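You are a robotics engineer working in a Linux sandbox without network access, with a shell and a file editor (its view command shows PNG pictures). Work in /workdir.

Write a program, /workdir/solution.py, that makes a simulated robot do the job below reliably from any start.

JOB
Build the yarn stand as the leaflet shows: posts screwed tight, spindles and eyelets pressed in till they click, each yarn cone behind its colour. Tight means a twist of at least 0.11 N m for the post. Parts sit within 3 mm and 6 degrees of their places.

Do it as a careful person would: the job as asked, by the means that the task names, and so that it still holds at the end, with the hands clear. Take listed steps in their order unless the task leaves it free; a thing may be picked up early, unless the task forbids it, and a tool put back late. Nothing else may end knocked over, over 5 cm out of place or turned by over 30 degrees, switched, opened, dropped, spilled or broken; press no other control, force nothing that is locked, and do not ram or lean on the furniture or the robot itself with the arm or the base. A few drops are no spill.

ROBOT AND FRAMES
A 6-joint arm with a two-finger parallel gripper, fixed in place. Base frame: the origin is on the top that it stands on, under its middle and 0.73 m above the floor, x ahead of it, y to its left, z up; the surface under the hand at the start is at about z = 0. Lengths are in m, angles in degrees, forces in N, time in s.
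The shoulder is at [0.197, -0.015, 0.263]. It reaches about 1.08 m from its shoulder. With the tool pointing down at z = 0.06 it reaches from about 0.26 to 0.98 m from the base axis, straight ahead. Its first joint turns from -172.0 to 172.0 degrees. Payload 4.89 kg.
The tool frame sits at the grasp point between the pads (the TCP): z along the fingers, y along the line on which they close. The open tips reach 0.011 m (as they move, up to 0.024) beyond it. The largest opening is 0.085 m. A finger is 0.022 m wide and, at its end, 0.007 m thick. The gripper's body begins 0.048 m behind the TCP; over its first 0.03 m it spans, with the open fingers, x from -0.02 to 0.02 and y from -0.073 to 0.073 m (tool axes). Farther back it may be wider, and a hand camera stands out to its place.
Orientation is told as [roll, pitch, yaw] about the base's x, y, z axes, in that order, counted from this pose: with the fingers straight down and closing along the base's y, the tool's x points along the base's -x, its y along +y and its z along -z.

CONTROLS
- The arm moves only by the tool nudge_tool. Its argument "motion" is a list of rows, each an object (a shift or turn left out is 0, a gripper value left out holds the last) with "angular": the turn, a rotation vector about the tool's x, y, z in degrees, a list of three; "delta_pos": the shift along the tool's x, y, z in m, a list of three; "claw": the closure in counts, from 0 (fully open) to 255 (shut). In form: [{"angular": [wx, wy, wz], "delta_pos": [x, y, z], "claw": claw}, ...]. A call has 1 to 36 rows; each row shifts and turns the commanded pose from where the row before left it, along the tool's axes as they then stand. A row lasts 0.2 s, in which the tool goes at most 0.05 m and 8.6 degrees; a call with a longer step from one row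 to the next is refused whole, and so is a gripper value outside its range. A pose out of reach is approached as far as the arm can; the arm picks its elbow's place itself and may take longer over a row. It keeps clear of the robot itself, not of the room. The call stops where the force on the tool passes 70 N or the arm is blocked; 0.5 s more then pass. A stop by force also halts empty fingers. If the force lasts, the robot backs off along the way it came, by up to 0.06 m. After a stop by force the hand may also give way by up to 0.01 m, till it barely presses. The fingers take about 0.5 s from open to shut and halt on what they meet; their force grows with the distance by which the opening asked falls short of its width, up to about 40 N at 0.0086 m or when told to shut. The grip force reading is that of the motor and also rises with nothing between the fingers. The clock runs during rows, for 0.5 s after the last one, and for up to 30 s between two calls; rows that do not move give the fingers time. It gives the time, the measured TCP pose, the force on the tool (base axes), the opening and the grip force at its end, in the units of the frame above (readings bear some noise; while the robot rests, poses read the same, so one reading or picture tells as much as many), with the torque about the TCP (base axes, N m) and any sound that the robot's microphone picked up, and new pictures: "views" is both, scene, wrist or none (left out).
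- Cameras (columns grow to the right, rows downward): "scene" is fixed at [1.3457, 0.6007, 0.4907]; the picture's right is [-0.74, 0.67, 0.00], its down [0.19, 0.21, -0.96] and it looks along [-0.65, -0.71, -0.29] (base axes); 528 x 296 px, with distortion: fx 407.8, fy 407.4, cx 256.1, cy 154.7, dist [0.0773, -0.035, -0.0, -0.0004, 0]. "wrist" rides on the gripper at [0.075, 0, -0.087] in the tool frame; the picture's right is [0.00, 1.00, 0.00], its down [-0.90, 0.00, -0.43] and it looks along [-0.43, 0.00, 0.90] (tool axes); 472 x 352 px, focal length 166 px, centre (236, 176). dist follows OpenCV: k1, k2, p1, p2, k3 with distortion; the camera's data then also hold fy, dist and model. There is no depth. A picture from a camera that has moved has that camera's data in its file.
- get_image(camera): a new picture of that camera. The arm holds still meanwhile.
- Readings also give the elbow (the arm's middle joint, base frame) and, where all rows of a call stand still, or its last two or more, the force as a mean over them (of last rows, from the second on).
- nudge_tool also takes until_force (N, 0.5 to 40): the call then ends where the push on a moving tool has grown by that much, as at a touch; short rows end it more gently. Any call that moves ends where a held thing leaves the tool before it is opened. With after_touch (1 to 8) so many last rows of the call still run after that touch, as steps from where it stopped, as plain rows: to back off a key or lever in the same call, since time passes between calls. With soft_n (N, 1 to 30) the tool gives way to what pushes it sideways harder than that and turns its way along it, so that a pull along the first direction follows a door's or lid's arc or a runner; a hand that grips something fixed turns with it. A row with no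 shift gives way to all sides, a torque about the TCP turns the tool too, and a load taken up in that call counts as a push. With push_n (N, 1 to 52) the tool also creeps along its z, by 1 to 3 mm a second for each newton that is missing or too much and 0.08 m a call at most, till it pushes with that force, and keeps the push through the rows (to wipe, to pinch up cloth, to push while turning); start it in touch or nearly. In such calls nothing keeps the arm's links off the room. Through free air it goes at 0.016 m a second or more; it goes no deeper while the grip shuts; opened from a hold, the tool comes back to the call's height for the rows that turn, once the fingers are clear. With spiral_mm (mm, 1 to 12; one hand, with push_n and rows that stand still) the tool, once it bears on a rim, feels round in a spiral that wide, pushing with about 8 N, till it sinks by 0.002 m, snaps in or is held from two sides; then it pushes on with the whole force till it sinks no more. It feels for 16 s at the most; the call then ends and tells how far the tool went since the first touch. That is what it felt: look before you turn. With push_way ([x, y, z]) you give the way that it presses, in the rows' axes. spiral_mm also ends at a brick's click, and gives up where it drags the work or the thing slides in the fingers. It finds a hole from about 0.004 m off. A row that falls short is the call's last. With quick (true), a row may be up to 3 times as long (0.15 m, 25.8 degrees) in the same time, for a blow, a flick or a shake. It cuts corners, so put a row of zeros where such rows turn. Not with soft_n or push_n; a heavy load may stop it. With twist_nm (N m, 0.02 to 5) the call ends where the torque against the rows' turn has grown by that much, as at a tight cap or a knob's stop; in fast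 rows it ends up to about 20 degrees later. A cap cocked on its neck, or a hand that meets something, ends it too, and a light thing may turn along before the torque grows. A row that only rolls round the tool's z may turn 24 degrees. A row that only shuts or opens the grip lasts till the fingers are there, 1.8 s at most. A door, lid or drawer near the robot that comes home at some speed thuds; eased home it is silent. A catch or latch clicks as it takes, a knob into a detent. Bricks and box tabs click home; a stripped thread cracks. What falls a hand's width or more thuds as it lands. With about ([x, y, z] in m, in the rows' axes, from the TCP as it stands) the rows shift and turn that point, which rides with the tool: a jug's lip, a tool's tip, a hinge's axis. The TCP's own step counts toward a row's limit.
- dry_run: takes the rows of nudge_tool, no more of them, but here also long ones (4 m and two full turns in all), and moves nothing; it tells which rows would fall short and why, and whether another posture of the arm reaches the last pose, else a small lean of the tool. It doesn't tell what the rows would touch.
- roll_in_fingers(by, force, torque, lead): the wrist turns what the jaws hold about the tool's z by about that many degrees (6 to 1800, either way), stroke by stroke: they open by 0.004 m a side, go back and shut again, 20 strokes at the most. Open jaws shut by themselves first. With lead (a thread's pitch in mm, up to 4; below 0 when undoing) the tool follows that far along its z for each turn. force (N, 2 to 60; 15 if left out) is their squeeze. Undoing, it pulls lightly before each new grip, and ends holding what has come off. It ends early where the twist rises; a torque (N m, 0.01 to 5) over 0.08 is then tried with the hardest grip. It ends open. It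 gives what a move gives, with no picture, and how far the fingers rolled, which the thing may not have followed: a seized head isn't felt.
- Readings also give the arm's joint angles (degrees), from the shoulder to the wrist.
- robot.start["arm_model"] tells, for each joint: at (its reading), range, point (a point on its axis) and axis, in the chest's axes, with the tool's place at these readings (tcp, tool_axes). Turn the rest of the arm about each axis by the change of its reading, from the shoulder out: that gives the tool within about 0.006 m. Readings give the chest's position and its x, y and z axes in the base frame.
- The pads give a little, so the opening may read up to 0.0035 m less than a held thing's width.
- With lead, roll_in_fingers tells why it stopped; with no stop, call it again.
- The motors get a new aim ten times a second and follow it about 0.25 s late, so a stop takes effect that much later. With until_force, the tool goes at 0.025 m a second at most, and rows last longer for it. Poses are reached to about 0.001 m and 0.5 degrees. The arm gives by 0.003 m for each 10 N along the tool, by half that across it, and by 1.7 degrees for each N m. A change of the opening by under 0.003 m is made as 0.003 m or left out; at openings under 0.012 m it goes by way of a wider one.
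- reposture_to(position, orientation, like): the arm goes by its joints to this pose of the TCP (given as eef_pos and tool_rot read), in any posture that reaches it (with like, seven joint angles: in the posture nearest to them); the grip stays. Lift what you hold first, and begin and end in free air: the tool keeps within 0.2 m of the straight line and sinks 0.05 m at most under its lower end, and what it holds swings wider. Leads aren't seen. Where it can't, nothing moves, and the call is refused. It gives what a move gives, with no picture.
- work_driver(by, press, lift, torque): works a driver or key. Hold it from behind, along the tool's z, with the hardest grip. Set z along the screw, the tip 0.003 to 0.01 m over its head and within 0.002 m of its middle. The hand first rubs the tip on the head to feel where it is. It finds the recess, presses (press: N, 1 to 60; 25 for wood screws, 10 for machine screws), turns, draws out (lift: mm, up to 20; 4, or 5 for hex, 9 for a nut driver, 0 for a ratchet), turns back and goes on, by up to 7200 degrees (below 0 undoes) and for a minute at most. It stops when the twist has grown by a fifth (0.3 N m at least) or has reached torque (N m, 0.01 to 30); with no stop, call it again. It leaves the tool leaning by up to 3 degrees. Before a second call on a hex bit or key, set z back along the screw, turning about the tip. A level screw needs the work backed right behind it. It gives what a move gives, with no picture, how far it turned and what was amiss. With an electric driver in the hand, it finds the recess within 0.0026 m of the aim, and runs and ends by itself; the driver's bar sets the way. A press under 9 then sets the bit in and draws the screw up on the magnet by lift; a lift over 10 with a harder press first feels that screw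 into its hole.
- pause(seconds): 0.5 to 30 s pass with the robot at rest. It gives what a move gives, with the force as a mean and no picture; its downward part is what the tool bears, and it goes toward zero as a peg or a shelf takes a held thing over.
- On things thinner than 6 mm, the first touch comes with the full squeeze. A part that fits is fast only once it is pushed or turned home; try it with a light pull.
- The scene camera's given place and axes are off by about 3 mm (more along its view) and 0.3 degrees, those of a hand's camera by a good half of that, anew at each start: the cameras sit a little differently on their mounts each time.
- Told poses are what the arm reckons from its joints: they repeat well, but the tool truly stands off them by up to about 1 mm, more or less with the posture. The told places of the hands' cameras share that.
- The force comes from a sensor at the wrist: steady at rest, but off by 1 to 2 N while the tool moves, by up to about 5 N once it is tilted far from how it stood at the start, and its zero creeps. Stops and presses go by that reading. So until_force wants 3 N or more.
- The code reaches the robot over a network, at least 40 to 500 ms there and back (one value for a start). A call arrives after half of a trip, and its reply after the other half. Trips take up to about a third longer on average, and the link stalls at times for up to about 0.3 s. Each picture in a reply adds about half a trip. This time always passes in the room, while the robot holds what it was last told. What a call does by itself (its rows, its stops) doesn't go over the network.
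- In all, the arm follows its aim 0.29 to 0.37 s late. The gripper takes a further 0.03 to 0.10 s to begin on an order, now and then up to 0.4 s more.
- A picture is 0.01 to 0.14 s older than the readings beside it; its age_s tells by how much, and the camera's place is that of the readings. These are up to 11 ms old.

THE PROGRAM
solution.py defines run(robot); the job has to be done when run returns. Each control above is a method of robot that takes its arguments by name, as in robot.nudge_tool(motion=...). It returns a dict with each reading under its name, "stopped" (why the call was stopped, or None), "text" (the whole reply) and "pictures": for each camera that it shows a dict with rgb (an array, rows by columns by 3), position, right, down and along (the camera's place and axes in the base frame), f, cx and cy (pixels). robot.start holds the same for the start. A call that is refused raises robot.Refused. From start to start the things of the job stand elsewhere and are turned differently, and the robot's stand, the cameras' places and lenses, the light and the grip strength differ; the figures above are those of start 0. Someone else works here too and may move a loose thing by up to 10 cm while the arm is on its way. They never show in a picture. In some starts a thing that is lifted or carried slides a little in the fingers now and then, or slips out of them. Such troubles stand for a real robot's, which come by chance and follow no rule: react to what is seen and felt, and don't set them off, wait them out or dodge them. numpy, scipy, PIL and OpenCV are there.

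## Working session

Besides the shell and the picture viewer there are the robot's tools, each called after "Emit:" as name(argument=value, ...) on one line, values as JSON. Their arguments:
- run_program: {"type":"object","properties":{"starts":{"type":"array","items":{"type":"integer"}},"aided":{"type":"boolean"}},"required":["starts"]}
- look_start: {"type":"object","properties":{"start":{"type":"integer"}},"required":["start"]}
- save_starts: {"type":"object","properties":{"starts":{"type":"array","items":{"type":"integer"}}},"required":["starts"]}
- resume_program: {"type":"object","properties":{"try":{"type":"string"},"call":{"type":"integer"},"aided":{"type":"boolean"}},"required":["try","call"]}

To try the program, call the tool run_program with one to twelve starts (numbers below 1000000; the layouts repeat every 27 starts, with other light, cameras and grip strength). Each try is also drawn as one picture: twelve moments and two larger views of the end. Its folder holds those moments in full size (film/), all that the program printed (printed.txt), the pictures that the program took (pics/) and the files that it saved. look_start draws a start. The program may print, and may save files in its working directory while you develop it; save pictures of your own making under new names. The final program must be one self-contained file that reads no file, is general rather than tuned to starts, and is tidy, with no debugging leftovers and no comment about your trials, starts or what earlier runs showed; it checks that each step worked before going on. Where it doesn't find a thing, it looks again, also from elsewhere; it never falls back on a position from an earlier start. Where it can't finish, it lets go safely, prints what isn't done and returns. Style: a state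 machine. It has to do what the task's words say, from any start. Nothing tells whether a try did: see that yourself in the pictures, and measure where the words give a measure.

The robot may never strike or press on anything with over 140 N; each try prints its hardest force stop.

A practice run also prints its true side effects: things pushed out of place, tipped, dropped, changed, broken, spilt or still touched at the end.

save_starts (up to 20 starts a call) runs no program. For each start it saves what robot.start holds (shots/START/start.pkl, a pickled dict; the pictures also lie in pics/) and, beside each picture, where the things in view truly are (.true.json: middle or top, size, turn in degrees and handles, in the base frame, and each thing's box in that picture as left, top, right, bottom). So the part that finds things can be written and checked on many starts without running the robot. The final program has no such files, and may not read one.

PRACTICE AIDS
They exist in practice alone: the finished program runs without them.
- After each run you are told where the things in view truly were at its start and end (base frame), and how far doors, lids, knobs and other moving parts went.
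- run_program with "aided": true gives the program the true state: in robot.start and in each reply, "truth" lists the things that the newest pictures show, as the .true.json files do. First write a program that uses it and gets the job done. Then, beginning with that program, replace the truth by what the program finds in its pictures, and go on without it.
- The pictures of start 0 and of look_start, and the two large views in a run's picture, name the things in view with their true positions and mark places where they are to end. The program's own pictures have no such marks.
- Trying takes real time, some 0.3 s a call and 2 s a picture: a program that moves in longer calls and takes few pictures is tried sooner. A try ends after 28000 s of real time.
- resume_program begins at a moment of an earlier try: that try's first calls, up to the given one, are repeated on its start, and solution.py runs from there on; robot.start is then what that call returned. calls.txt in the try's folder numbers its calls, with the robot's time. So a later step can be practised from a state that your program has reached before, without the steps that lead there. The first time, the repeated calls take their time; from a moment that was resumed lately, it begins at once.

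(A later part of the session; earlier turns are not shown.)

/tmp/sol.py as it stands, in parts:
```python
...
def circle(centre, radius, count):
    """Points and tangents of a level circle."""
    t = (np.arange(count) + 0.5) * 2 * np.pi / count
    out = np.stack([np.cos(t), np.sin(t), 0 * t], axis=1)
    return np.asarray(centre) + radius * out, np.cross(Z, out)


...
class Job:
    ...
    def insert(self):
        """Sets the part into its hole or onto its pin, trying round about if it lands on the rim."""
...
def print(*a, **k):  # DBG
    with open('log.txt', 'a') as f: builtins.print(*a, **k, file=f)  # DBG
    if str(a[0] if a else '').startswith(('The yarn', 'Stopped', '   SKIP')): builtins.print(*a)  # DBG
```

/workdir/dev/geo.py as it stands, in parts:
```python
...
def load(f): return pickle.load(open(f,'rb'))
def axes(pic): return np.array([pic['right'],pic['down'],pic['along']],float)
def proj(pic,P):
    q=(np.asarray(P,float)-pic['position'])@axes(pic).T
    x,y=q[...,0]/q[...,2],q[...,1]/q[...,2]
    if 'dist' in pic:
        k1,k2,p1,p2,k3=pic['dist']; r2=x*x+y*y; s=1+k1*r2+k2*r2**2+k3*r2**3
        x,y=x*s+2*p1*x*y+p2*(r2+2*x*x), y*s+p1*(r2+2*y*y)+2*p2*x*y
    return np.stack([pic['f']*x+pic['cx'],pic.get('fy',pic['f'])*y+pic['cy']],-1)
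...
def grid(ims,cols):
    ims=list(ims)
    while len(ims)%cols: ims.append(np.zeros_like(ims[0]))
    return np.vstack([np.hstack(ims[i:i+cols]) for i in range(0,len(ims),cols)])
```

```bash
cd /workdir && cat dev/view.py; python dev/view.py dev/v.png 1 3 runs/015_start4/film/08_436s.png runs/015_start4/film/09_540s.png runs/015_start17/film/08*.png runs/015_start17/film/09*.png runs/015_start20/film/08*.png runs/015_start20/film/09*.png; ls runs/015_start17/film runs/015_start20/film; grep -n -E " 45[0-9]\.[0-9] " runs/015_start4/calls.txt | head -5 | cut -c1-300
```

```text
import sys,cv2,numpy as np,pickle
# usage: view.py out scale cols files...
out,sc,cols=sys.argv[1],float(sys.argv[2]),int(sys.argv[3])
ims=[]
for f in sys.argv[4:]:
    rot=f.endswith(':r'); f=f.replace(':r','')
    im=pickle.load(open(f,'rb'))['pic']['rgb'][:,:,::-1].copy() if f.endswith('pkl') else cv2.imread(f)
    if rot: im=im[::-1,::-1].copy()
    im=cv2.resize(im,None,fx=sc,fy=sc,interpolation=cv2.INTER_CUBIC)
    cv2.putText(im,f.split('/')[-1],(5,15),0,0.5,(0,255,255),1)
    ims.append(im)
H=max(i.shape[0] for i in ims);W=max(i.shape[1] for i in ims)
ims=[cv2.copyMakeBorder(i,0,H-i.shape[0],0,W-i.shape[1],0) for i in ims]
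while len(ims)%cols: ims.append(np.zeros_like(ims[0]))
cv2.imwrite(out,np.vstack([np.hstack(ims[i:i+cols]) for i in range(0,len(ims),cols)]))
runs/015_start17/film:
00_0s.png
01_54s.png
02_94s.png
03_138s.png
04_199s.png
05_278s.png
06_386s.png
07_533s.png
08_733s.png
09_859s.png
10_1004s.png
11_1172s.png

runs/015_start20/film:
00_0s.png
01_54s.png
02_79s.png
03_117s.png
04_146s.png
05_217s.png
06_270s.png
07_375s.png
08_472s.png
09_647s.png
10_756s.png
11_877s.png
290:290 451.9 s nudge_tool
291:291 453.6 s nudge_tool
292:292 455.7 s nudge_tool
293:293 455.9 s dry_run
294:294 459.3 s nudge_tool
```

View /workdir/dev/v.png

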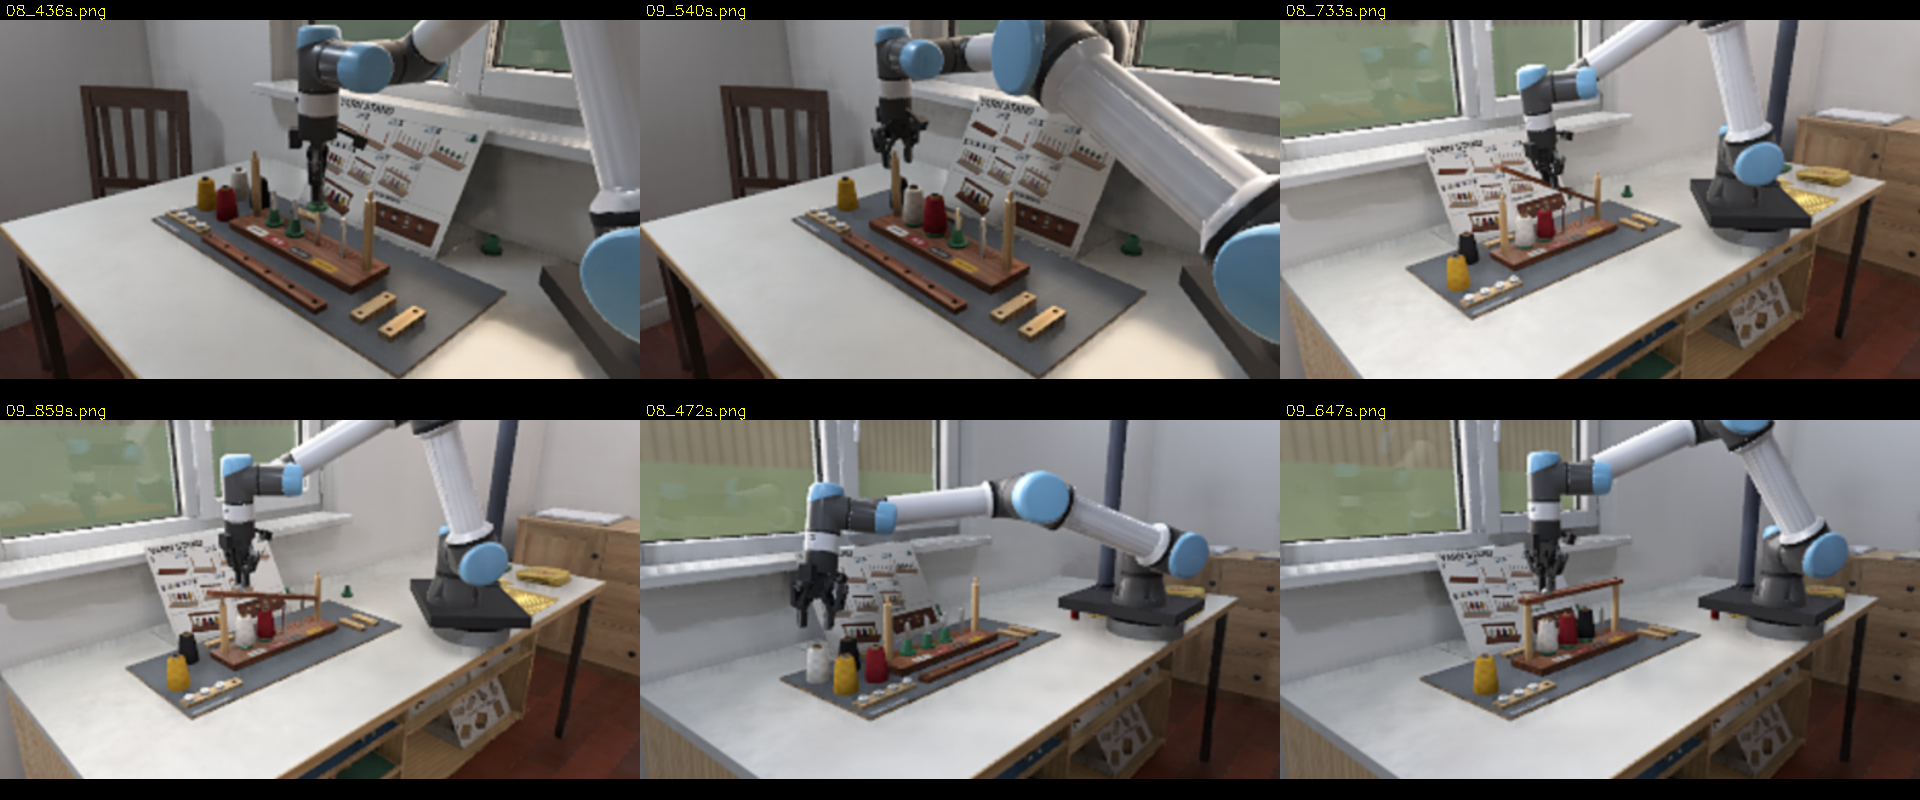

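```bash
cd /workdir && cat dev/geo.py; ls shots | tr '\n' ' '; ls shots/4 shots/4/pics; python - <<'E'
import json,glob,numpy as np
f=sorted(glob.glob('shots/4/pics/*scene.true.json'))[0]
d=json.load(open(f)); 
print(type(d)); 
for t in (d if isinstance(d,list) else d.get('things',d)): print(str(t)[:200])
E
```

```text
import numpy as np, cv2, pickle
def load(f): return pickle.load(open(f,'rb'))
def axes(pic): return np.array([pic['right'],pic['down'],pic['along']],float)
def proj(pic,P):
    q=(np.asarray(P,float)-pic['position'])@axes(pic).T
    x,y=q[...,0]/q[...,2],q[...,1]/q[...,2]
    if 'dist' in pic:
        k1,k2,p1,p2,k3=pic['dist']; r2=x*x+y*y; s=1+k1*r2+k2*r2**2+k3*r2**3
        x,y=x*s+2*p1*x*y+p2*(r2+2*x*x), y*s+p1*(r2+2*y*y)+2*p2*x*y
    return np.stack([pic['f']*x+pic['cx'],pic.get('fy',pic['f'])*y+pic['cy']],-1)
def ray(pic,uv):
    d=np.array([(uv[0]-pic['cx'])/pic['f'],(uv[1]-pic['cy'])/pic['f'],1.0])@axes(pic)
    return d/np.linalg.norm(d)
def onz(pic,uv,z):
    d=ray(pic,uv); return pic['position']+d*(z-pic['position'][2])/d[2]
def tri(obs):
    A=np.zeros((3,3));b=np.zeros(3)
    for pic,uv in obs:
        d=ray(pic,uv);M=np.eye(3)-np.outer(d,d);A+=M;b+=M@pic['position']
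    return np.linalg.solve(A,b)
def plane(pic,o,ex,ey,w,h,res):
    u,v=np.meshgrid(np.arange(int(w/res))*res,np.arange(int(h/res))*res)
    P=np.asarray(o)+u[...,None]*np.asarray(ex)+v[...,None]*np.asarray(ey)
    m=proj(pic,P).astype(np.float32)
    return cv2.remap(pic['rgb'],m[...,0],m[...,1],cv2.INTER_CUBIC)
from scipy.spatial.transform import Rotation as Rot
def fix(pic,c):
    A=axes(pic); q=dict(pic)
    q['position']=pic['position']+c[:3]@A
    q['right'],q['down'],q['along']=Rot.from_rotvec(c[3:6]).as_matrix()@A
    return q
def overlay(pic,P,prof,size=440,axis=(0,0,1),draw=True):
    axis=np.array(axis,float); e1=np.cross(axis,[1,0.01,0]); e1/=np.linalg.norm(e1); e2=np.cross(axis,e1)
    t=np.linspace(0,2*np.pi,28,endpoint=False)
    C=np.array([proj(pic,np.array(P)+h*axis+r*(np.cos(t)[:,None]*e1+np.sin(t)[:,None]*e2)) for r,h in prof])
    lo=C.reshape(-1,2).min(0)-5;hi=C.reshape(-1,2).max(0)+5; s=size/max(hi-lo); c=(lo+hi)/2
    M=np.array([[s,0,size/2-s*c[0]],[0,s,size/2-s*c[1]]])
    im=cv2.warpAffine(pic['rgb'][:,:,::-1],M,(size,size),flags=cv2.INTER_CUBIC)
    im=cv2.convertScaleAbs(im,alpha=1.4)
    if draw:
      for k,cc in enumerate(C):
        for u in cc: cv2.circle(im,tuple(np.round((u-c)*s+size/2).astype(int)),1,[(255,0,255),(255,255,0)][k%2],-1)
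    return im
def grid(ims,cols):
    ims=list(ims)
    while len(ims)%cols: ims.append(np.zeros_like(ims[0]))
    return np.vstack([np.hstack(ims[i:i+cols]) for i in range(0,len(ims),cols)])
0 1 10 11 12 13 14 15 16 17 18 19 2 20 21 22 23 24 25 26 27 28 29 3 30 4 5 54 6 7 8 9 shots/4:
pics
start.pkl

shots/4/pics:
000_scene.json
000_scene.png
000_scene.true.json
000_wrist.json
000_wrist.png
000_wrist.true.json
<class 'dict'>
{'name': 'cone holder', 'centre': [0.492, -0.135, 0.024], 'size': [0.044, 0.044, 0.038], 'yaw': -81.0, 'tilt': 15, 'foot_top_z': [-0.003, 0.05], 'box': [262, 246, 285, 273]}
{'name': 'yarn cone', 'centre': [0.723, -0.712, 0.051], 'size': [0.054, 0.051, 0.085], 'yaw': 135.0, 'tilt': 0, 'foot_top_z': [0.008, 0.093], 'box': [190, 121, 207, 150]}
{'name': 'cone holder', 'centre': [0.145, -0.45, 0.019], 'size': [0.044, 0.044, 0.038], 'yaw': -161.0, 'tilt': 0, 'foot_top_z': [0.0, 0.038], 'box': [397, 177, 415, 195]}
{'name': 'yarn cone', 'centre': [0.734, -0.581, 0.051], 'size': [0.054, 0.051, 0.085], 'yaw': 135.0, 'tilt': 0, 'foot_top_z': [0.008, 0.093], 'box': [179, 136, 197, 166]}
{'name': 'cone holder', 'centre': [0.346, -0.395, 0.027], 'size': [0.044, 0.044, 0.038], 'yaw': -63.0, 'tilt': 0, 'foot_top_z': [0.008, 0.046], 'box': [322, 182, 339, 202]}
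{'name': 'yarn cone', 'centre': [0.663, -0.652, 0.051], 'size': [0.054, 0.051, 0.085], 'yaw': 135.0, 'tilt': 0, 'foot_top_z': [0.008, 0.093], 'box': [206, 128, 223, 157]}
{'name': 'cone holder', 'centre': [0.303, -0.162, 0.027], 'size': [0.044, 0.044, 0.038], 'yaw': -11.0, 'tilt': 0, 'foot_top_z': [0.008, 0.046], 'box': [357, 237, 382, 264]}
{'name': 'yarn cone', 'centre': [0.794, -0.641, 0.051], 'size': [0.054, 0.051, 0.085], 'yaw': 135.0, 'tilt': 0, 'foot_top_z': [0.008, 0.093], 'box': [163, 129, 179, 158]}
{'name': 'guide bar', 'centre': [0.633, -0.342, 0.015], 'size': [0.37, 0.03, 0.014], 'yaw': 133.0, 'tilt': 0, 'foot_top_z': [0.008, 0.022], 'box': [166, 175, 270, 244]}
{'name': 'post', 'centre': [0.568, -0.62, 0.095], 'size': [0.02, 0.02, 0.167], 'yaw': 135.0, 'tilt': 0, 'foot_top_z': [0.011, 0.178], 'box': [241, 104, 249, 157]}
{'name': 'post', 'centre': [0.518, -0.571, 0.095], 'size': [0.02, 0.02, 0.167], 'yaw': 135.0, 'tilt': 0, 'foot_top_z': [0.011, 0.178], 'box': [258, 110, 265, 165]}
{'name': 'cone spindle', 'centre': [0.441, -0.189, 0.057], 'size': [0.012, 0.012, 0.094], 'yaw': 135.0, 'tilt': 0, 'foot_top_z': [0.01, 0.104], 'box': [295, 205, 302, 243]}
{'name': 'cone spindle', 'centre': [0.391, -0.238, 0.057], 'size': [0.012, 0.012, 0.094], 'yaw': 135.0, 'tilt': 0, 'foot_top_z': [0.01, 0.104], 'box': [317, 193, 324, 230]}
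{'name': 'cone spindle', 'centre': [0.398, -0.146, 0.057], 'size': [0.012, 0.012, 0.094], 'yaw': 135.0, 'tilt': 0, 'foot_top_z': [0.01, 0.104], 'box': [318, 217, 327, 257]}
{'name': 'cone spindle', 'centre': [0.349, -0.196, 0.057], 'size': [0.012, 0.012, 0.094], 'yaw': 135.0, 'tilt': 0, 'foot_top_z': [0.01, 0.104], 'box': [339, 204, 350, 242]}
{'name': 'eyelet', 'centre': [0.866, -0.598, 0.02], 'size': [0.022, 0.022, 0.019], 'yaw': 135.0, 'tilt': 0, 'foot_top_z': [0.01, 0.029], 'box': [140, 154, 147, 160]}
```

```bash
cd /workdir && cat > dev/kitframe.py <<'E'
import json,glob,numpy as np
def things(s):
    out=[]
    for f in sorted(glob.glob(f'/workdir/shots/{s}/pics/*.true.json')):
        d=json.load(open(f)); L=[v for v in d.values() if isinstance(v,list) and v and isinstance(v[0],dict)]
        for t in (L[0] if L else []):
            if not any(t['name']==o['name'] and np.allclose(t['centre'],o['centre'],atol=.002) for o in out): out.append(t)
    return out
def frame(s):
    T=things(s); posts=[t for t in T if t['name']=='post']
    yaw=np.radians(posts[0]['yaw']+180); R=np.array([[np.cos(yaw),-np.sin(yaw)],[np.sin(yaw),np.cos(yaw)]])
    P=sorted([np.array(t['centre'][:2]) for t in posts],key=lambda p:(p@R)[0])
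    o=P[-1]-R@[0.155,-0.108]
    return o,R,T
if __name__=='__main__':
  for s in range(27):
    try: o,R,T=frame(s)
    except Exception as e: print(s,'?',e); continue
    k=lambda t:tuple(((np.array(t['centre'][:2])-o)@R).round(3).tolist())
    print(s,o.round(3),round(np.degrees(np.arctan2(R[1,0],R[0,0]))),'rob',((np.array([0.06,0])-o)@R).round(2),'H',[(*k(t),t['tilt']) if t['tilt'] else k(t) for t in T if t['name']=='cone holder'],'B',[(*k(t),round((t['yaw']-np.degrees(np.arctan2(R[1,0],R[0,0]))+90)%180-90),t['tilt']) for t in T if t['name']=='guide bar'])
E
python dev/kitframe.py
```

```text
0 [ 0.535 -0.329] 0 rob [-0.47  0.33] H [(-0.281, -0.078), (-0.477, -0.067), (-0.276, -0.215), (-0.359, 0.052)] B [(0.0, 0.122, 0, 0)]
1 [ 0.635 -0.279] 0 rob [-0.57  0.28] H [(-0.237, 0.164), (-0.408, -0.099), (-0.323, -0.253), (-0.305, -0.049)] B [(0.0, 0.122, 0, 0)]
2 [ 0.585 -0.329] 0 rob [-0.52  0.33] H [(-0.145, 0.282), (-0.107, -0.093), (-0.268, -0.014), (-0.241, -0.115)] B [(0.0, 0.122, 0, 0)]
3 [ 0.635 -0.329] 0 rob [-0.58  0.33] H [(-0.397, -0.087), (-0.153, 0.192), (-0.258, -0.222), (-0.25, -0.138)] B [(-0.0, 0.122, 0, 0)]
4 [ 0.535 -0.434] -45 rob [-0.64 -0.03] H [(-0.242, 0.181, 15), (-0.264, -0.287), (-0.161, -0.106), (-0.356, 0.028)] B [(0.004, 0.135, -2, 0)]
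5 [ 0.635 -0.329] 0 rob [-0.57  0.33] H [(-0.345, 0.061), (-0.42, -0.196), (-0.338, -0.214), (-0.321, -0.074)] B [(0.165, 0.196, 9, 6)]
6 [ 0.585 -0.329] 0 rob [-0.52  0.33] H [(-0.133, -0.1), (-0.185, 0.174, 22), (-0.417, -0.067), (-0.361, 0.048)] B [(0.121, 0.176, 0, 21)]
7 [ 0.585 -0.279] 0 rob [-0.52  0.28] H [(-0.136, 0.201), (-0.349, 0.018), (-0.3, -0.164, 17), (-0.431, -0.013)] B [(-0.0, 0.122, 0, 0)]
8 [ 0.585 -0.329] 0 rob [-0.52  0.33] H [(-0.176, -0.108), (-0.194, 0.247), (-0.258, -0.206), (-0.083, -0.109)] B [(0.048, 0.285, 9, 0)]
9 [ 0.535 -0.279] 0 rob [-0.47  0.28] H [(-0.249, -0.102), (-0.433, 0.033), (0.029, -0.127), (-0.295, -0.212)] B [(-0.022, 0.136, -12, 0)]
10 [ 0.535 -0.329] 0 rob [-0.47  0.33] H [(-0.21, 0.231), (-0.416, -0.004), (-0.336, -0.018), (-0.243, -0.151)] B [(0.0, 0.122, 0, 0)]
11 [ 0.635 -0.279] 0 rob [-0.57  0.28] H [(-0.399, -0.205), (-0.414, -0.111), (-0.115, -0.117), (-0.291, -0.03)] B [(-0.192, 0.173, 7, 11)]
12 [ 0.585 -0.329] 0 rob [-0.52  0.33] H [(-0.311, -0.168, 15), (-0.381, -0.087, 14), (-0.075, -0.123), (-0.22, -0.119)] B [(-0.0, 0.122, 0, 0)]
13 [ 0.535 -0.329] 0 rob [-0.47  0.33] H [(-0.291, -0.23), (-0.226, -0.105), (-0.151, -0.095), (-0.407, 0.068)] B [(0.0, 0.122, 0, 0)]
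14 [ 0.635 -0.279] 0 rob [-0.58  0.28] H [(-0.323, -0.04), (-0.448, -0.102), (-0.296, -0.213), (-0.256, 0.154)] B [(-0.0, 0.122, 0, 0)]
15 [ 0.635 -0.279] 0 rob [-0.57  0.28] H [(-0.259, -0.26), (-0.423, -0.173), (-0.404, -0.068), (-0.073, -0.12)] B [(0.0, 0.122, 0, 0)]
16 [ 0.635 -0.279] 0 rob [-0.58  0.28] H [(-0.261, -0.26), (-0.439, 0.117), (-0.269, -0.1), (-0.389, -0.08)] B [(-0.0, 0.122, 0, 0)]
17 [0.576 0.111] 45 rob [-0.44  0.29] H [(0.006, -0.12), (-0.383, 0.044, 13), (-0.283, -0.286), (-0.46, -0.15)] B [(-0.16, 0.246, -18, 0)]
18 [ 0.635 -0.329] 0 rob [-0.57  0.33] H [(-0.154, -0.082), (-0.157, 0.247), (-0.252, -0.021), (-0.358, 0.025)] B [(0.0, 0.122, 0, 0)]
19 [ 0.585 -0.329] 0 rob [-0.52  0.33] H [(-0.317, -0.21), (-0.404, 0.066), (-0.407, -0.079), (-0.256, 0.178, 17)] B [(0.0, 0.122, 0, 0)]
20 [ 0.585 -0.329] 0 rob [-0.52  0.33] H [(-0.309, -0.29), (-0.385, -0.016, 13), (-0.306, -0.11), (-0.11, -0.126)] B [(0.0, 0.122, 0, 0)]
21 [ 0.535 -0.279] 0 rob [-0.47  0.28] H [(-0.16, 0.22), (-0.419, -0.127), (-0.163, 0.111), (-0.364, 0.05)] B [(0.107, 0.272, 14, 0)]
22 [ 0.635 -0.279] 0 rob [-0.57  0.28] H [(-0.117, -0.12), (-0.227, 0.245), (-0.455, -0.065), (-0.289, -0.244)] B [(0.0, 0.122, 0, 0)]
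23 [ 0.485 -0.329] 0 rob [-0.42  0.33] H [(-0.089, -0.101), (-0.316, -0.092)] B [(0.0, 0.122, 0, 0)]
24 [ 0.635 -0.329] 0 rob [-0.57  0.33] H [(-0.138, -0.111), (-0.353, -0.084), (-0.275, -0.261), (-0.407, -0.221)] B [(0.0, 0.122, 0, 0)]
25 [ 0.635 -0.329] 0 rob [-0.57  0.33] H [(-0.315, -0.037), (-0.426, 0.008), (-0.426, -0.082), (-0.281, -0.252)] B [(-0.033, 0.099, 0, 0)]
26 [ 0.635 -0.279] 0 rob [-0.57  0.28] H [(-0.097, -0.1), (-0.443, -0.069), (-0.136, 0.253), (-0.454, 0.084)] B [(0.0, 0.122, 0, 0)]
```

```bash
cd /workdir && python dev/view.py dev/v.png 1.8 2 shots/0/pics/000_scene.png shots/17/pics/000_scene.png shots/20/pics/000_scene.png shots/4/pics/000_scene.png
```

```text
(no output)
```

View /workdir/dev/v.png

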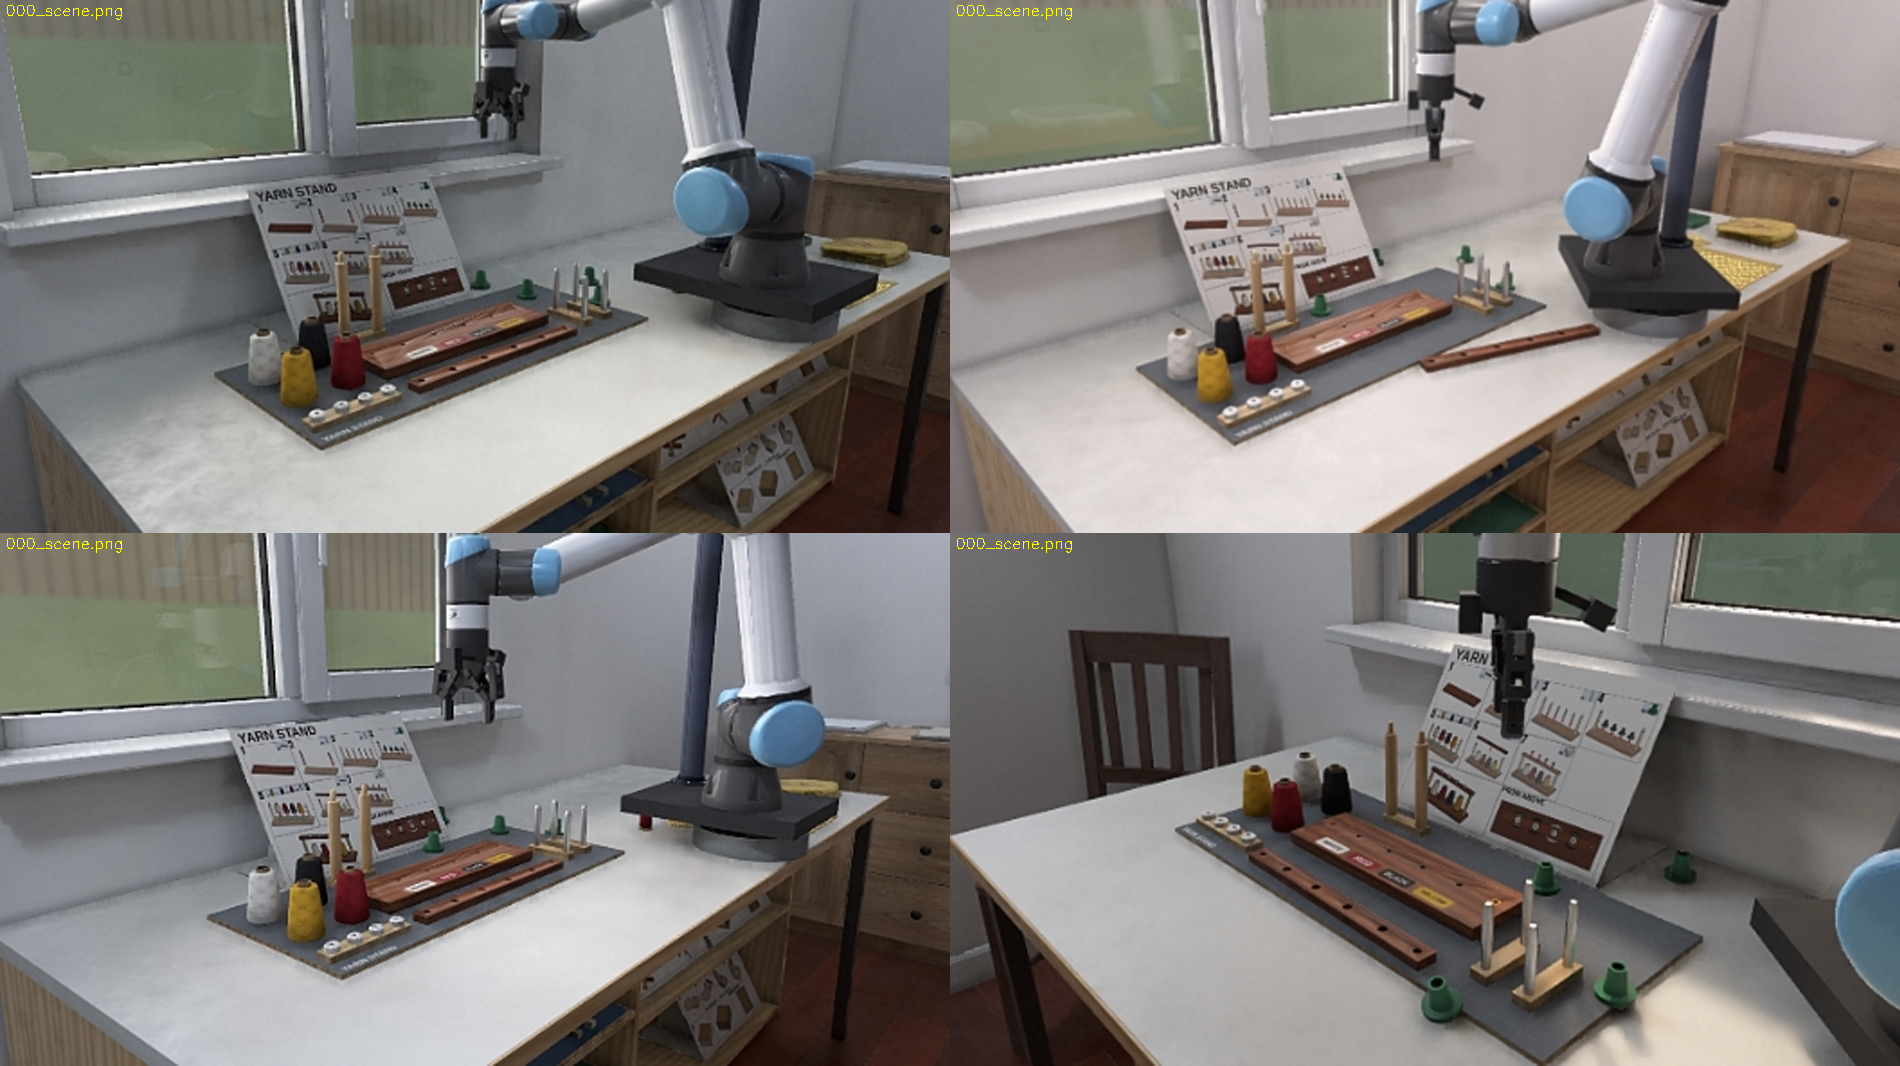

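```bash
cd /workdir && cat > dev/room.py <<'E'
import sys; sys.path.insert(0,'/workdir/dev')
from geo import *; from kitframe import frame
import json
def scene(s):
    j=json.load(open(f'/workdir/shots/{s}/pics/000_scene.json')); j['rgb']=cv2.imread(f'/workdir/shots/{s}/pics/000_scene.png')[:,:,::-1]
    o,R,T=frame(s); R3=np.eye(3);R3[:2,:2]=R
    j['position']=(np.array(j['position'])-np.r_[o,0])@R3
    for k in('right','down','along'): j[k]=np.array(j[k])@R3
    return j
def uray(p,uv):
    K=np.array([[p['f'],0,p['cx']],[0,p['fy'],p['cy']],[0,0,1]]); x=cv2.undistortPoints(np.array([[uv]],float),K,np.array(p['dist']))[0,0]
    d=np.r_[x,1]@axes(p); return d/np.linalg.norm(d)
def tri2(obs):
    A=np.zeros((3,3));b=np.zeros(3)
    for s,uv in obs:
        p=scene(s);d=uray(p,np.array(uv)/1.8);M=np.eye(3)-np.outer(d,d);A+=M;b+=M@p['position']
    x=np.linalg.solve(A,b); return x.round(3),[ (proj(scene(s),x)*1.8-uv).round(0) for s,uv in obs]
if __name__=='__main__':
    for s in range(27): print(s,scene(s)['position'].round(2),end='; ')
    print()
    print('sill far',tri2([(0,(563,160)),(17,(524,140)),(20,(522,174))]))
    print('sill near',tri2([(0,(8,232)),(4,(375,94))]))
    print('leaflet tl',tri2([(0,(248,192)),(17,(214,190)),(20,(231,195)),(4,(504,111))]))
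    print('leaflet tr',tri2([(0,(431,175)),(17,(391,166)),(20,(401,182)),(4,(727,148))]))
    print('table corner',tri2([(0,(19,383)),(4,(387,203))]))
E
python dev/room.py
```

```text
0 [0.81 0.93 0.49]; 1 [0.81 0.39 0.53]; 2 [1.14 0.53 0.69]; 3 [0.98 0.74 0.55]; 4 [-0.68  0.64  0.51]; 5 [0.86 0.28 0.56]; 6 [0.62 0.77 0.4 ]; 7 [0.77 0.44 0.46]; 8 [0.88 0.52 0.46]; 9 [0.63 0.58 0.49]; 10 [0.79 0.51 0.42]; 11 [0.64 0.76 0.4 ]; 12 [0.79 0.53 0.34]; 13 [0.96 0.64 0.69]; 14 [0.79 0.41 0.4 ]; 15 [0.62 0.63 0.53]; 16 [0.58 0.57 0.56]; 17 [0.81 1.   0.6 ]; 18 [0.83 0.22 0.37]; 19 [0.89 0.85 0.55]; 20 [0.93 0.85 0.43]; 21 [0.64 0.87 0.43]; 22 [0.7  0.55 0.33]; 23 [0.78 0.47 0.5 ]; 24 [0.67 0.68 0.37]; 25 [0.99 0.54 0.69]; 26 [1.19 0.45 0.52]; 
sill far (array([-0.739, -0.372,  0.231]), [array([-2., -1.]), array([ 1., -0.]), array([1., 1.])])
sill near (array([ 0.578, -0.313,  0.244]), [array([-1., -2.]), array([-0.,  2.])])
leaflet tl (array([ 0.208, -0.313,  0.262]), [array([-4., -2.]), array([-0., -1.]), array([4., 3.]), array([-0.,  0.])])
leaflet tr (array([-0.211, -0.307,  0.256]), [array([-5., -3.]), array([-0., -4.]), array([4., 1.]), array([-2., 10.])])
table corner (array([ 0.594, -0.344, -0.003]), [array([-1., -2.]), array([-0.,  1.])])
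```

```bash
cd /workdir && cat > dev/room2.py <<'E'
from room import *
def L(a,b,n=60): return np.linspace(a,b,n)
V,Zs=-0.313,0.245
lines=[(L((-.65,V,Zs),(.578,V,Zs)),(0,0,255)),(L((-.65,V,Zs-.025),(.578,V,Zs-.025)),(0,128,255)),(L((-1.1,-.345,0),(.594,-.345,0)),(255,0,0)),
 (L((-.207,-.31,.26),(.207,-.31,.26),20),(0,255,0)),(L((-.207,-.163,.0),(.207,-.163,0),20),(0,255,0))]
ims=[]
for s in map(int,sys.argv[1:]):
    p=scene(s); im=cv2.resize(p['rgb'][:,:,::-1],None,fx=1.2,fy=1.2,interpolation=cv2.INTER_CUBIC)
    for P,c in lines:
        for u in proj(p,P): cv2.circle(im,tuple(np.round(u*1.2).astype(int)),1,c,-1)
    cv2.putText(im,str(s),(5,15),0,.6,(0,255,255),1); ims.append(im)
cv2.imwrite('/workdir/dev/v.png',grid(ims,3))
E
cd dev && python room2.py 0 4 18 5 2 13 22 17 26
```

```text
(no output)
```

View /workdir/dev/v.png

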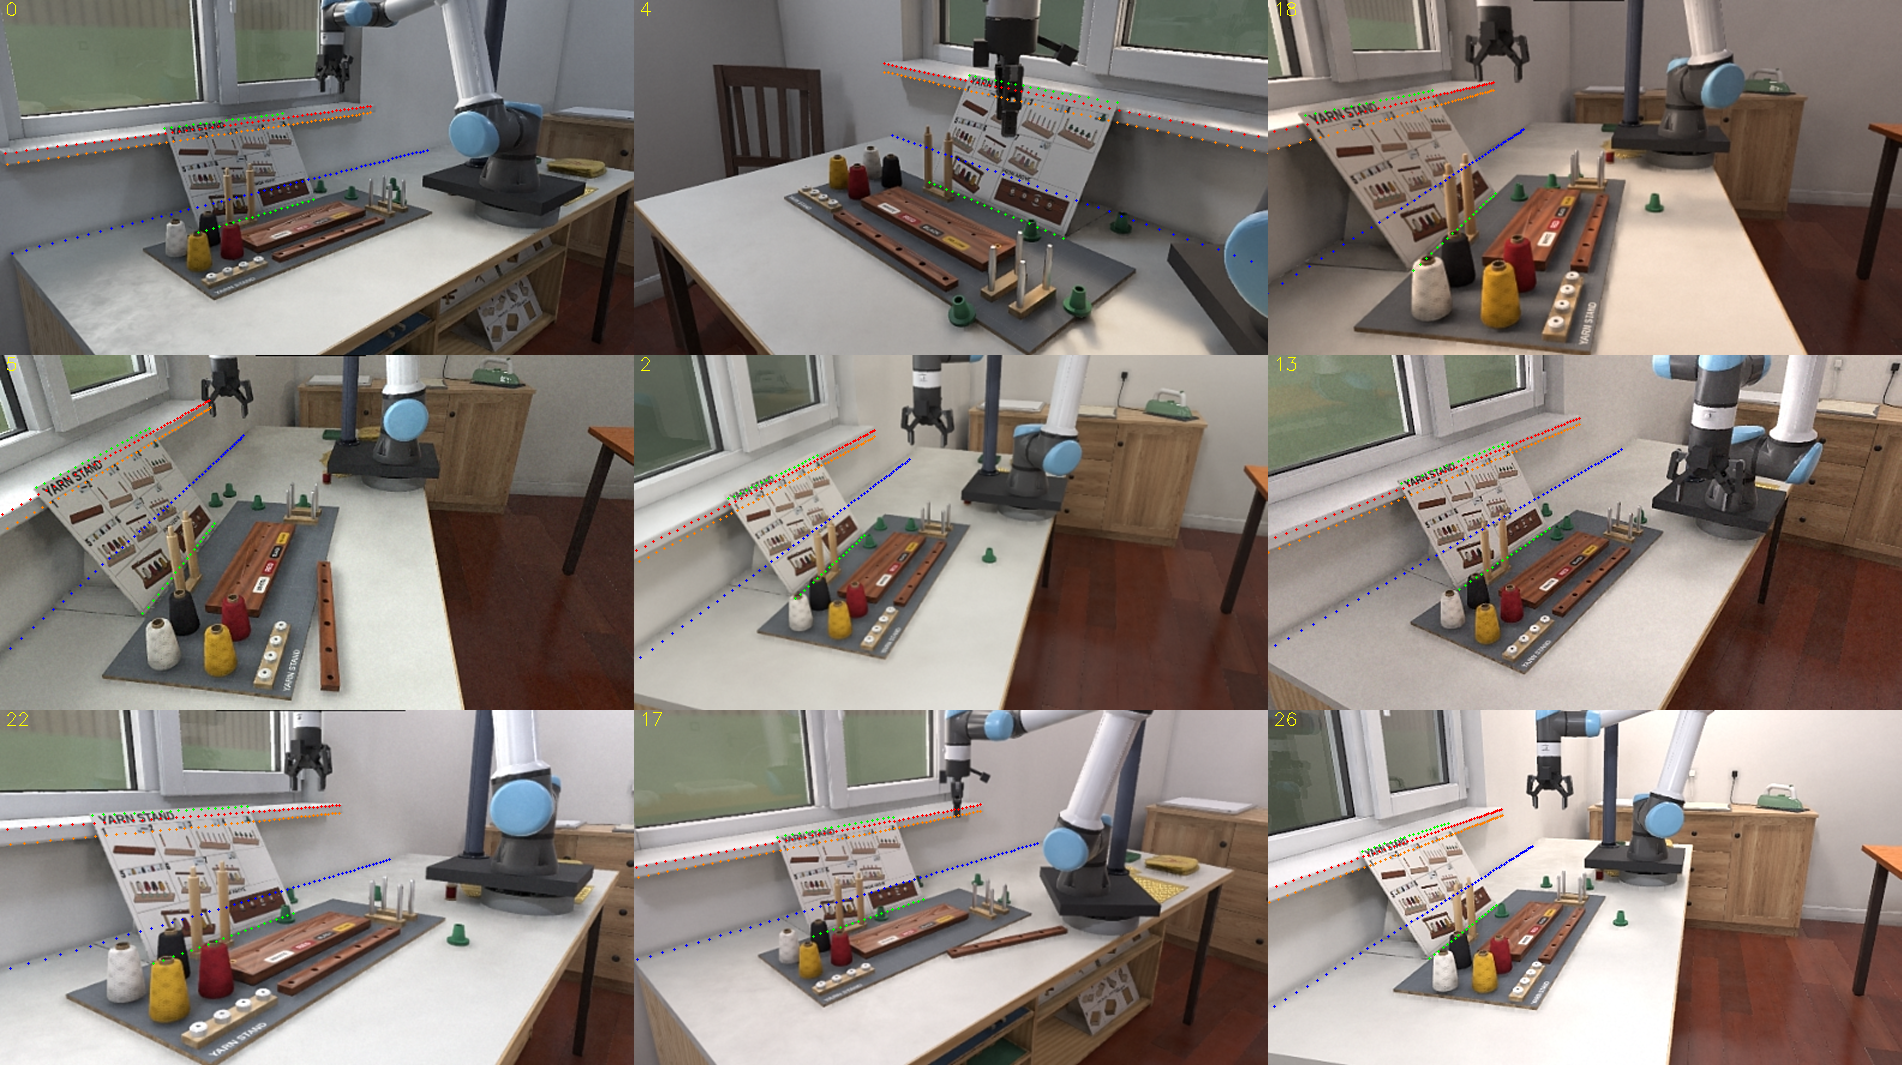

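```bash
cd /workdir
for s in 0 5 7 25 13 3 11 12; do echo "=== $s"; grep -n -E "TROUBLE|^   !|CHECK FAILED|SKIPPED|route margin" runs/015_start$s/log.txt | grep -v -E "snap|click|twist|out of reach" | cut -c1-130 | head -30; done; grep -h "^   !" runs/015_start*/log.txt | awk '{$2="";print}' | cut -c1-70 | sed 's/[0-9]\+/N/g' | sort | uniq -c
```

```text
=== 0
342:   SKIPPED cone holder at -105 mm from the middle of the base
377:   ! 502.2 thud stopped in row 9: the held thing left the tool; the commanded pose is now the measured one
378:   TROUBLE the yarn cone slipped out of the fingers
566:   TROUBLE the eyelet does not go in
580:   ! 739.2 None stopped in row 9: the held thing left the tool; the commanded pose is now the measured one
581:   TROUBLE the eyelet slipped out of the fingers
699:   TROUBLE the eyelet does not go in
816:   TROUBLE the eyelet does not go in
937:   TROUBLE the eyelet does not go in
939:   SKIPPED eyelet at +105 mm from the middle of the base
1048:   ! 1273.5 thud stopped in row 9: the force on the tool changed by as much as was asked; the commanded pose now lies on the 
1057:   TROUBLE the eyelet does not go in
1068:   ! 1302.9 None stopped in row 2: the held thing left the tool; the commanded pose is now the measured one
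1069:   TROUBLE the eyelet slipped out of the fingers
1079:   TROUBLE the eyelet is no longer between the fingers
1099:   TROUBLE the fingers did not close on the eyelet
1217:   TROUBLE the eyelet does not go in
1219:   SKIPPED eyelet at +35 mm from the middle of the base
1265:   TROUBLE the fingers did not close on the eyelet
1278:   TROUBLE the eyelet is no longer between the fingers
1285:   TROUBLE the eyelet is no longer between the fingers
1292:   TROUBLE the eyelet is no longer between the fingers
1299:   TROUBLE the eyelet is no longer between the fingers
1301:   SKIPPED eyelet at -105 mm from the middle of the base
=== 5
283:   ! 444.5 thud stopped in row 15: the held thing left the tool; the commanded pose is now the measured one
284:   TROUBLE the cone holder slipped out of the fingers
587:   TROUBLE the eyelet does not go in
660:   TROUBLE the fingers did not close on the eyelet
669:   TROUBLE the fingers did not close on the eyelet
678:   TROUBLE the fingers did not close on the eyelet
686:   ! 892.3 None stopped in row 1: the force on the tool passed its limit at 70 N (the readings are from after the stop); the c
688:   TROUBLE the fingers did not close on the eyelet
697:   TROUBLE the fingers did not close on the eyelet
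699:   SKIPPED eyelet at -105 mm from the middle of the base
=== 7
526:   TROUBLE the eyelet does not go in
640:   TROUBLE the eyelet does not go in
923:   TROUBLE the eyelet does not go in
1040:   TROUBLE the eyelet does not go in
1144:   ! 1678.9 thud stopped in row 1: the held thing left the tool; the commanded pose is now the measured one
1146:   TROUBLE the eyelet slipped out of the fingers
1162:   route margin -0.029
1163:   ! 1719.4 None stopped in row 30: the arm was blocked; the commanded pose is now the measured one
1164:   TROUBLE the arm was stopped on its way
1166:   ! 1721.8 None stopped in row 3: the arm was blocked; the commanded pose is now the measured one
1169:   route margin -0.029
1170:   ! 1725.7 None stopped in row 4: the arm was blocked; the commanded pose is now the measured one
1171:   TROUBLE the arm was stopped on its way
1173:   SKIPPED eyelet at -35 mm from the middle of the base
1177:   route margin -0.029
1178:   ! 1731.6 None stopped in row 4: the arm was blocked; the commanded pose is now the measured one
1179:   TROUBLE the arm was stopped on its way
1181:   ! 1734.1 None stopped in row 3: the arm was blocked; the commanded pose is now the measured one
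1184:   route margin -0.029
1185:   ! 1737.1 None stopped in row 3: the arm was blocked; the commanded pose is now the measured one
1186:   TROUBLE the arm was stopped on its way
1188:   ! 1739.4 None stopped in row 3: the arm was blocked (hand on something outside); the commanded pose is now the measured on
1191:   route margin -0.029
1192:   ! 1742.3 None stopped in row 3: the arm was blocked; the commanded pose is now the measured one
1193:   TROUBLE the arm was stopped on its way
1195:   ! 1744.6 None stopped in row 3: the arm was blocked; the commanded pose is now the measured one
1198:   route margin -0.029
1199:   ! 1747.6 None stopped in row 3: the arm was blocked; the commanded pose is now the measured one
1200:   TROUBLE the arm was stopped on its way
1204:   route margin -0.029
=== 25
399:   TROUBLE the fingers met something on their way down
407:   TROUBLE the fingers met something on their way down
415:   TROUBLE the fingers met something on their way down
423:   TROUBLE the fingers met something on their way down
431:   TROUBLE the fingers met something on their way down
433:   SKIPPED guide bar at +0 mm from the middle of the base
=== 13
=== 3
=== 11
=== 12
86:   TROUBLE the spindle is no longer between the fingers
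260:   ! 434.4 thud stopped in row 8: the held thing left the tool; the commanded pose is now the measured one
261:   TROUBLE the cone holder slipped out of the fingers
531:   CHECK FAILED
      2 !  None stopped in row N: the arm was blocked (hand on something outsi
      1 !  None stopped in row N: the arm was blocked; the commanded pose is 
      8 !  None stopped in row N: the arm was blocked; the commanded pose is n
     22 !  None stopped in row N: the force on the tool passed its limit at N
      4 !  None stopped in row N: the held thing left the tool; the commanded 
     80 !  snap None
      1 !  thud stopped in row N: the force on the tool changed by as much as 
      1 !  thud stopped in row N: the held thing left the tool; the commanded
      4 !  thud stopped in row N: the held thing left the tool; the commanded 
```

```bash
cd /workdir && grep -n "FIND eyelet" runs/015_start4/log.txt | head -4; sed -n 425,506p runs/015_start4/log.txt | cut -c1-170
```

```text
402: 591.6 FIND eyelet at +105 mm from the middle of the base
438: 625.4 FIND eyelet at +35 mm from the middle of the base
490: 680.5 FIND eyelet at -35 mm from the middle of the base
499: 692.6 FIND eyelet at -35 mm from the middle of the base
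   #80 built in guide bar q 0.80 [-1.55  0.08  0.03 -0.   -0.01  0.07] err [-0.24  0.86 -0.1 ]
   line up [-0.02 -0.02]   line up [ 0.08 -0.22]   line up [-0.02 -0.02]
   probe [0. 0.] height 3.7 miss [ 0.12 -0.06] [ 0.  -0.5  1.4]
 616.8 PRESS 
   press 4.0 z -0.2 [-1.2  0.9  8.3] []
   press 6.5 z -0.3 [-1.6  1.8 12.2] []
   press 9.0 z -0.5 [-2.8  3.  15.9] []
   ! 621.5 snap None
   press 11.5 z -1.5 [-6.3  5.2 20.8] ['snap']
 622.6 CHECK 
   #81 base base q 0.85 [ 0.34  0.13  0.   -0.    0.    0.  ]  
   #81 check eyelet q 0.82 [-0.8  -0.04  2.07 -0.01 -0.32 -0.  ] err [-253.35   86.97  165.46]
 625.4 NEXT_STEP 
 625.4 FIND eyelet at +35 mm from the middle of the base
   grasp value 0.0202 tilt 7 op 0.042 roll -4 span 0.784
   #82 refit eyelet q 0.68 [-1.46  0.51  0.01  0.    0.    0.  ] err [-57.84  57.73  -0.33]
 628.9 TAKE 
   #83 refit eyelet q 0.75 [-0.01 -0.11  0.03  0.    0.    0.  ] err [-57.91  57.66  -0.29]
   grasp miss [-0.59  0.21 -0.57]
   gripped 0.0221 49.6 [ 1.55 -0.32  1.05] [ 0.08  0.21 -0.03]
 635.2 CARRY 
   placing value 0.0078
   in hand kept 0.59 slid 0.48 [ 1.09  0.07 -1.1  -0.    8.15  0.  ]
   #84 hand eyelet q 0.59 [-0.01  0.01  0.29 -0.   -0.08 -0.  ] err [-301.75  137.35  263.2 ]
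   #84 base base q 0.87 [-0.44  0.01 -0.   -0.    0.    0.06]  
   #84 built in guide bar q 0.81 [ 0.25 -0.11 -0.04 -0.   -0.01 -0.08] err [-0.1   0.78 -0.14]
 638.1 INSERT 
   in hand kept 0.51 slid 0.44 [-1.37  0.07  0.8  -0.    9.43 -0.  ]
   #85 hand eyelet q 0.51 [-0.05  0.05  0.06  0.   -0.04 -0.  ] err [-302.18  136.99  185.52]
   #85 base base q 0.86 [-0.95 -0.16 -0.   -0.    0.   -0.03]  
   #85 built in guide bar q 0.77 [ 0.85  0.15  0.03 -0.   -0.01 -0.05] err [-0.18  0.84 -0.1 ]
   line up [-0.22 -0.33]   line up [-0.12  0.77]   line up [-0.12 -0.63]
   probe [0. 0.] height 9.5 miss [-0.32 -0.43] [ 0.5 -0.3  1. ]
   probe [0. 0.] height 9.5 miss [-0.22 -0.33] [ 0.6 -0.6  1.3]
   in hand kept 0.50 slid 0.45 [-1.56  0.06  0.98 -0.    9.53 -0.  ]
   #86 hand eyelet q 0.50 [-0.04  0.04  0.07  0.   -0.04  0.  ] err [-302.3   137.16  184.87]
   #86 base base q 0.87 [-0.13  0.11  0.   -0.    0.   -0.01]  
   #86 built in guide bar q 0.73 [ 0.21  0.02  0.05 -0.   -0.01  0.01] err [-0.03  0.88 -0.05]
   line up [ 0.13 -0.36]   line up [0.23 0.74]   line up [-0.77 -0.66]
   probe [0. 0.] height 10.4 miss [-0.57 -0.46] [ 0.9 -0.6  2. ]
   probe [0. 0.] height 10.3 miss [-0.57 -0.46] [ 0.8 -0.6  1.7]
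   in hand kept 0.53 slid 0.52 [-0.32 -0.02  0.6  -0.   -0.44  0.  ]
   #87 hand eyelet q 0.53 [-0.04  0.    0.06  0.   -0.04  0.  ] err [-302.53  137.2   185.73]
   #87 base base q 0.87 [ 0.08 -0.03  0.   -0.    0.   -0.01]  
   #87 built in guide bar q 0.72 [ 0.07 -0.02 -0.   -0.    0.01  0.05] err [ 0.03  0.73 -0.06]
   line up [-0.47  0.29]   line up [0.63 0.09]   line up [-0.47  0.19]
   probe [1.1 0. ] height 10.8 miss [-1.47  0.19] [ 0.6 -0.5  0.6]
   probe [1.1 0. ] height 10.8 miss [-1.57 -0.11] [0.9 0.2 1.2]
   in hand kept 0.53 slid 0.46 [-1.53  0.04  0.93 -0.    9.62 -0.  ]
   #88 hand eyelet q 0.53 [-0.05  0.01  0.05  0.   -0.03  0.  ] err [-302.56  136.76  185.08]
   #88 base base q 0.87 [-0.05  0.13 -0.    0.   -0.    0.  ]  
   #88 built in guide bar q 0.75 [-0.28 -0.06  0.05 -0.   -0.02 -0.05] err [-0.15  1.02 -0.01]
   line up [0.36 0.1 ]   line up [-0.94  0.1 ]   line up [0.36 0.  ]
   probe [-1.1  0. ] height 3.2 miss [ 1.66 -0.2 ] [ 1.6 -0.6  2. ]
 670.8 PRESS 
   press 4.0 z -0.1 [0.7 0.8 9.9] []
   press 6.5 z -0.2 [-0.3  1.7 14. ] []
   press 9.0 z -0.2 [-0.8  2.4 18.1] []
   press 11.5 z -0.3 [-2.   3.7 24.4] []
   ! 676.5 snap None
   press 14.0 z -1.3 [-2.6  4.6 26. ] ['snap']
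 677.6 CHECK 
   #89 base base q 0.90 [ 0.65 -0.15  0.   -0.   -0.    0.01]  
   #89 check eyelet q 0.80 [-0.98 -0.34  0.9   0.03 -0.6   0.  ] err [-303.12  136.14  164.41]
 680.5 NEXT_STEP 
 680.5 FIND eyelet at -35 mm from the middle of the base
   grasp value 0.0173 tilt 14 op 0.042 roll 16 span 0.799
   #90 refit eyelet q 0.74 [-0.97  1.09 -0.01  0.    0.    0.  ] err [-29.52  29.97  -0.27]
 684.4 TAKE 
   #91 refit eyelet q 0.71 [ 0.11 -0.03  0.1   0.    0.    0.  ] err [-29.49  29.86  -0.17]
   grasp miss [-0.41 -0.2   0.23]
   gripped 0.0000 39.6 [-1.31  1.28  8.52] [ 0.15  0.26 -0.06]
   TROUBLE the fingers did not close on the eyelet
 689.4 RETRY 
 692.6 FIND eyelet at -35 mm from the middle of the base
   grasp value 0.0179 tilt 14 op 0.042 roll 16 span 0.797
   #92 refit eyelet q 0.68 [ 0.61 -0.3   0.03  0.    0.    0.  ] err [-29.44  29.18  -0.15]
 694.7 TAKE 
   #93 refit eyelet q 0.76 [-0.29 -0.14  0.05  0.    0.    0.  ] err [-29.71  29.35  -0.1 ]
   grasp miss [-0.43 -0.04  0.46]
   gripped 0.0000 39.5 [-0.41 -1.03  9.37] [ 0.25  0.33 -0.05]
   TROUBLE the fingers did not close on the eyelet
```

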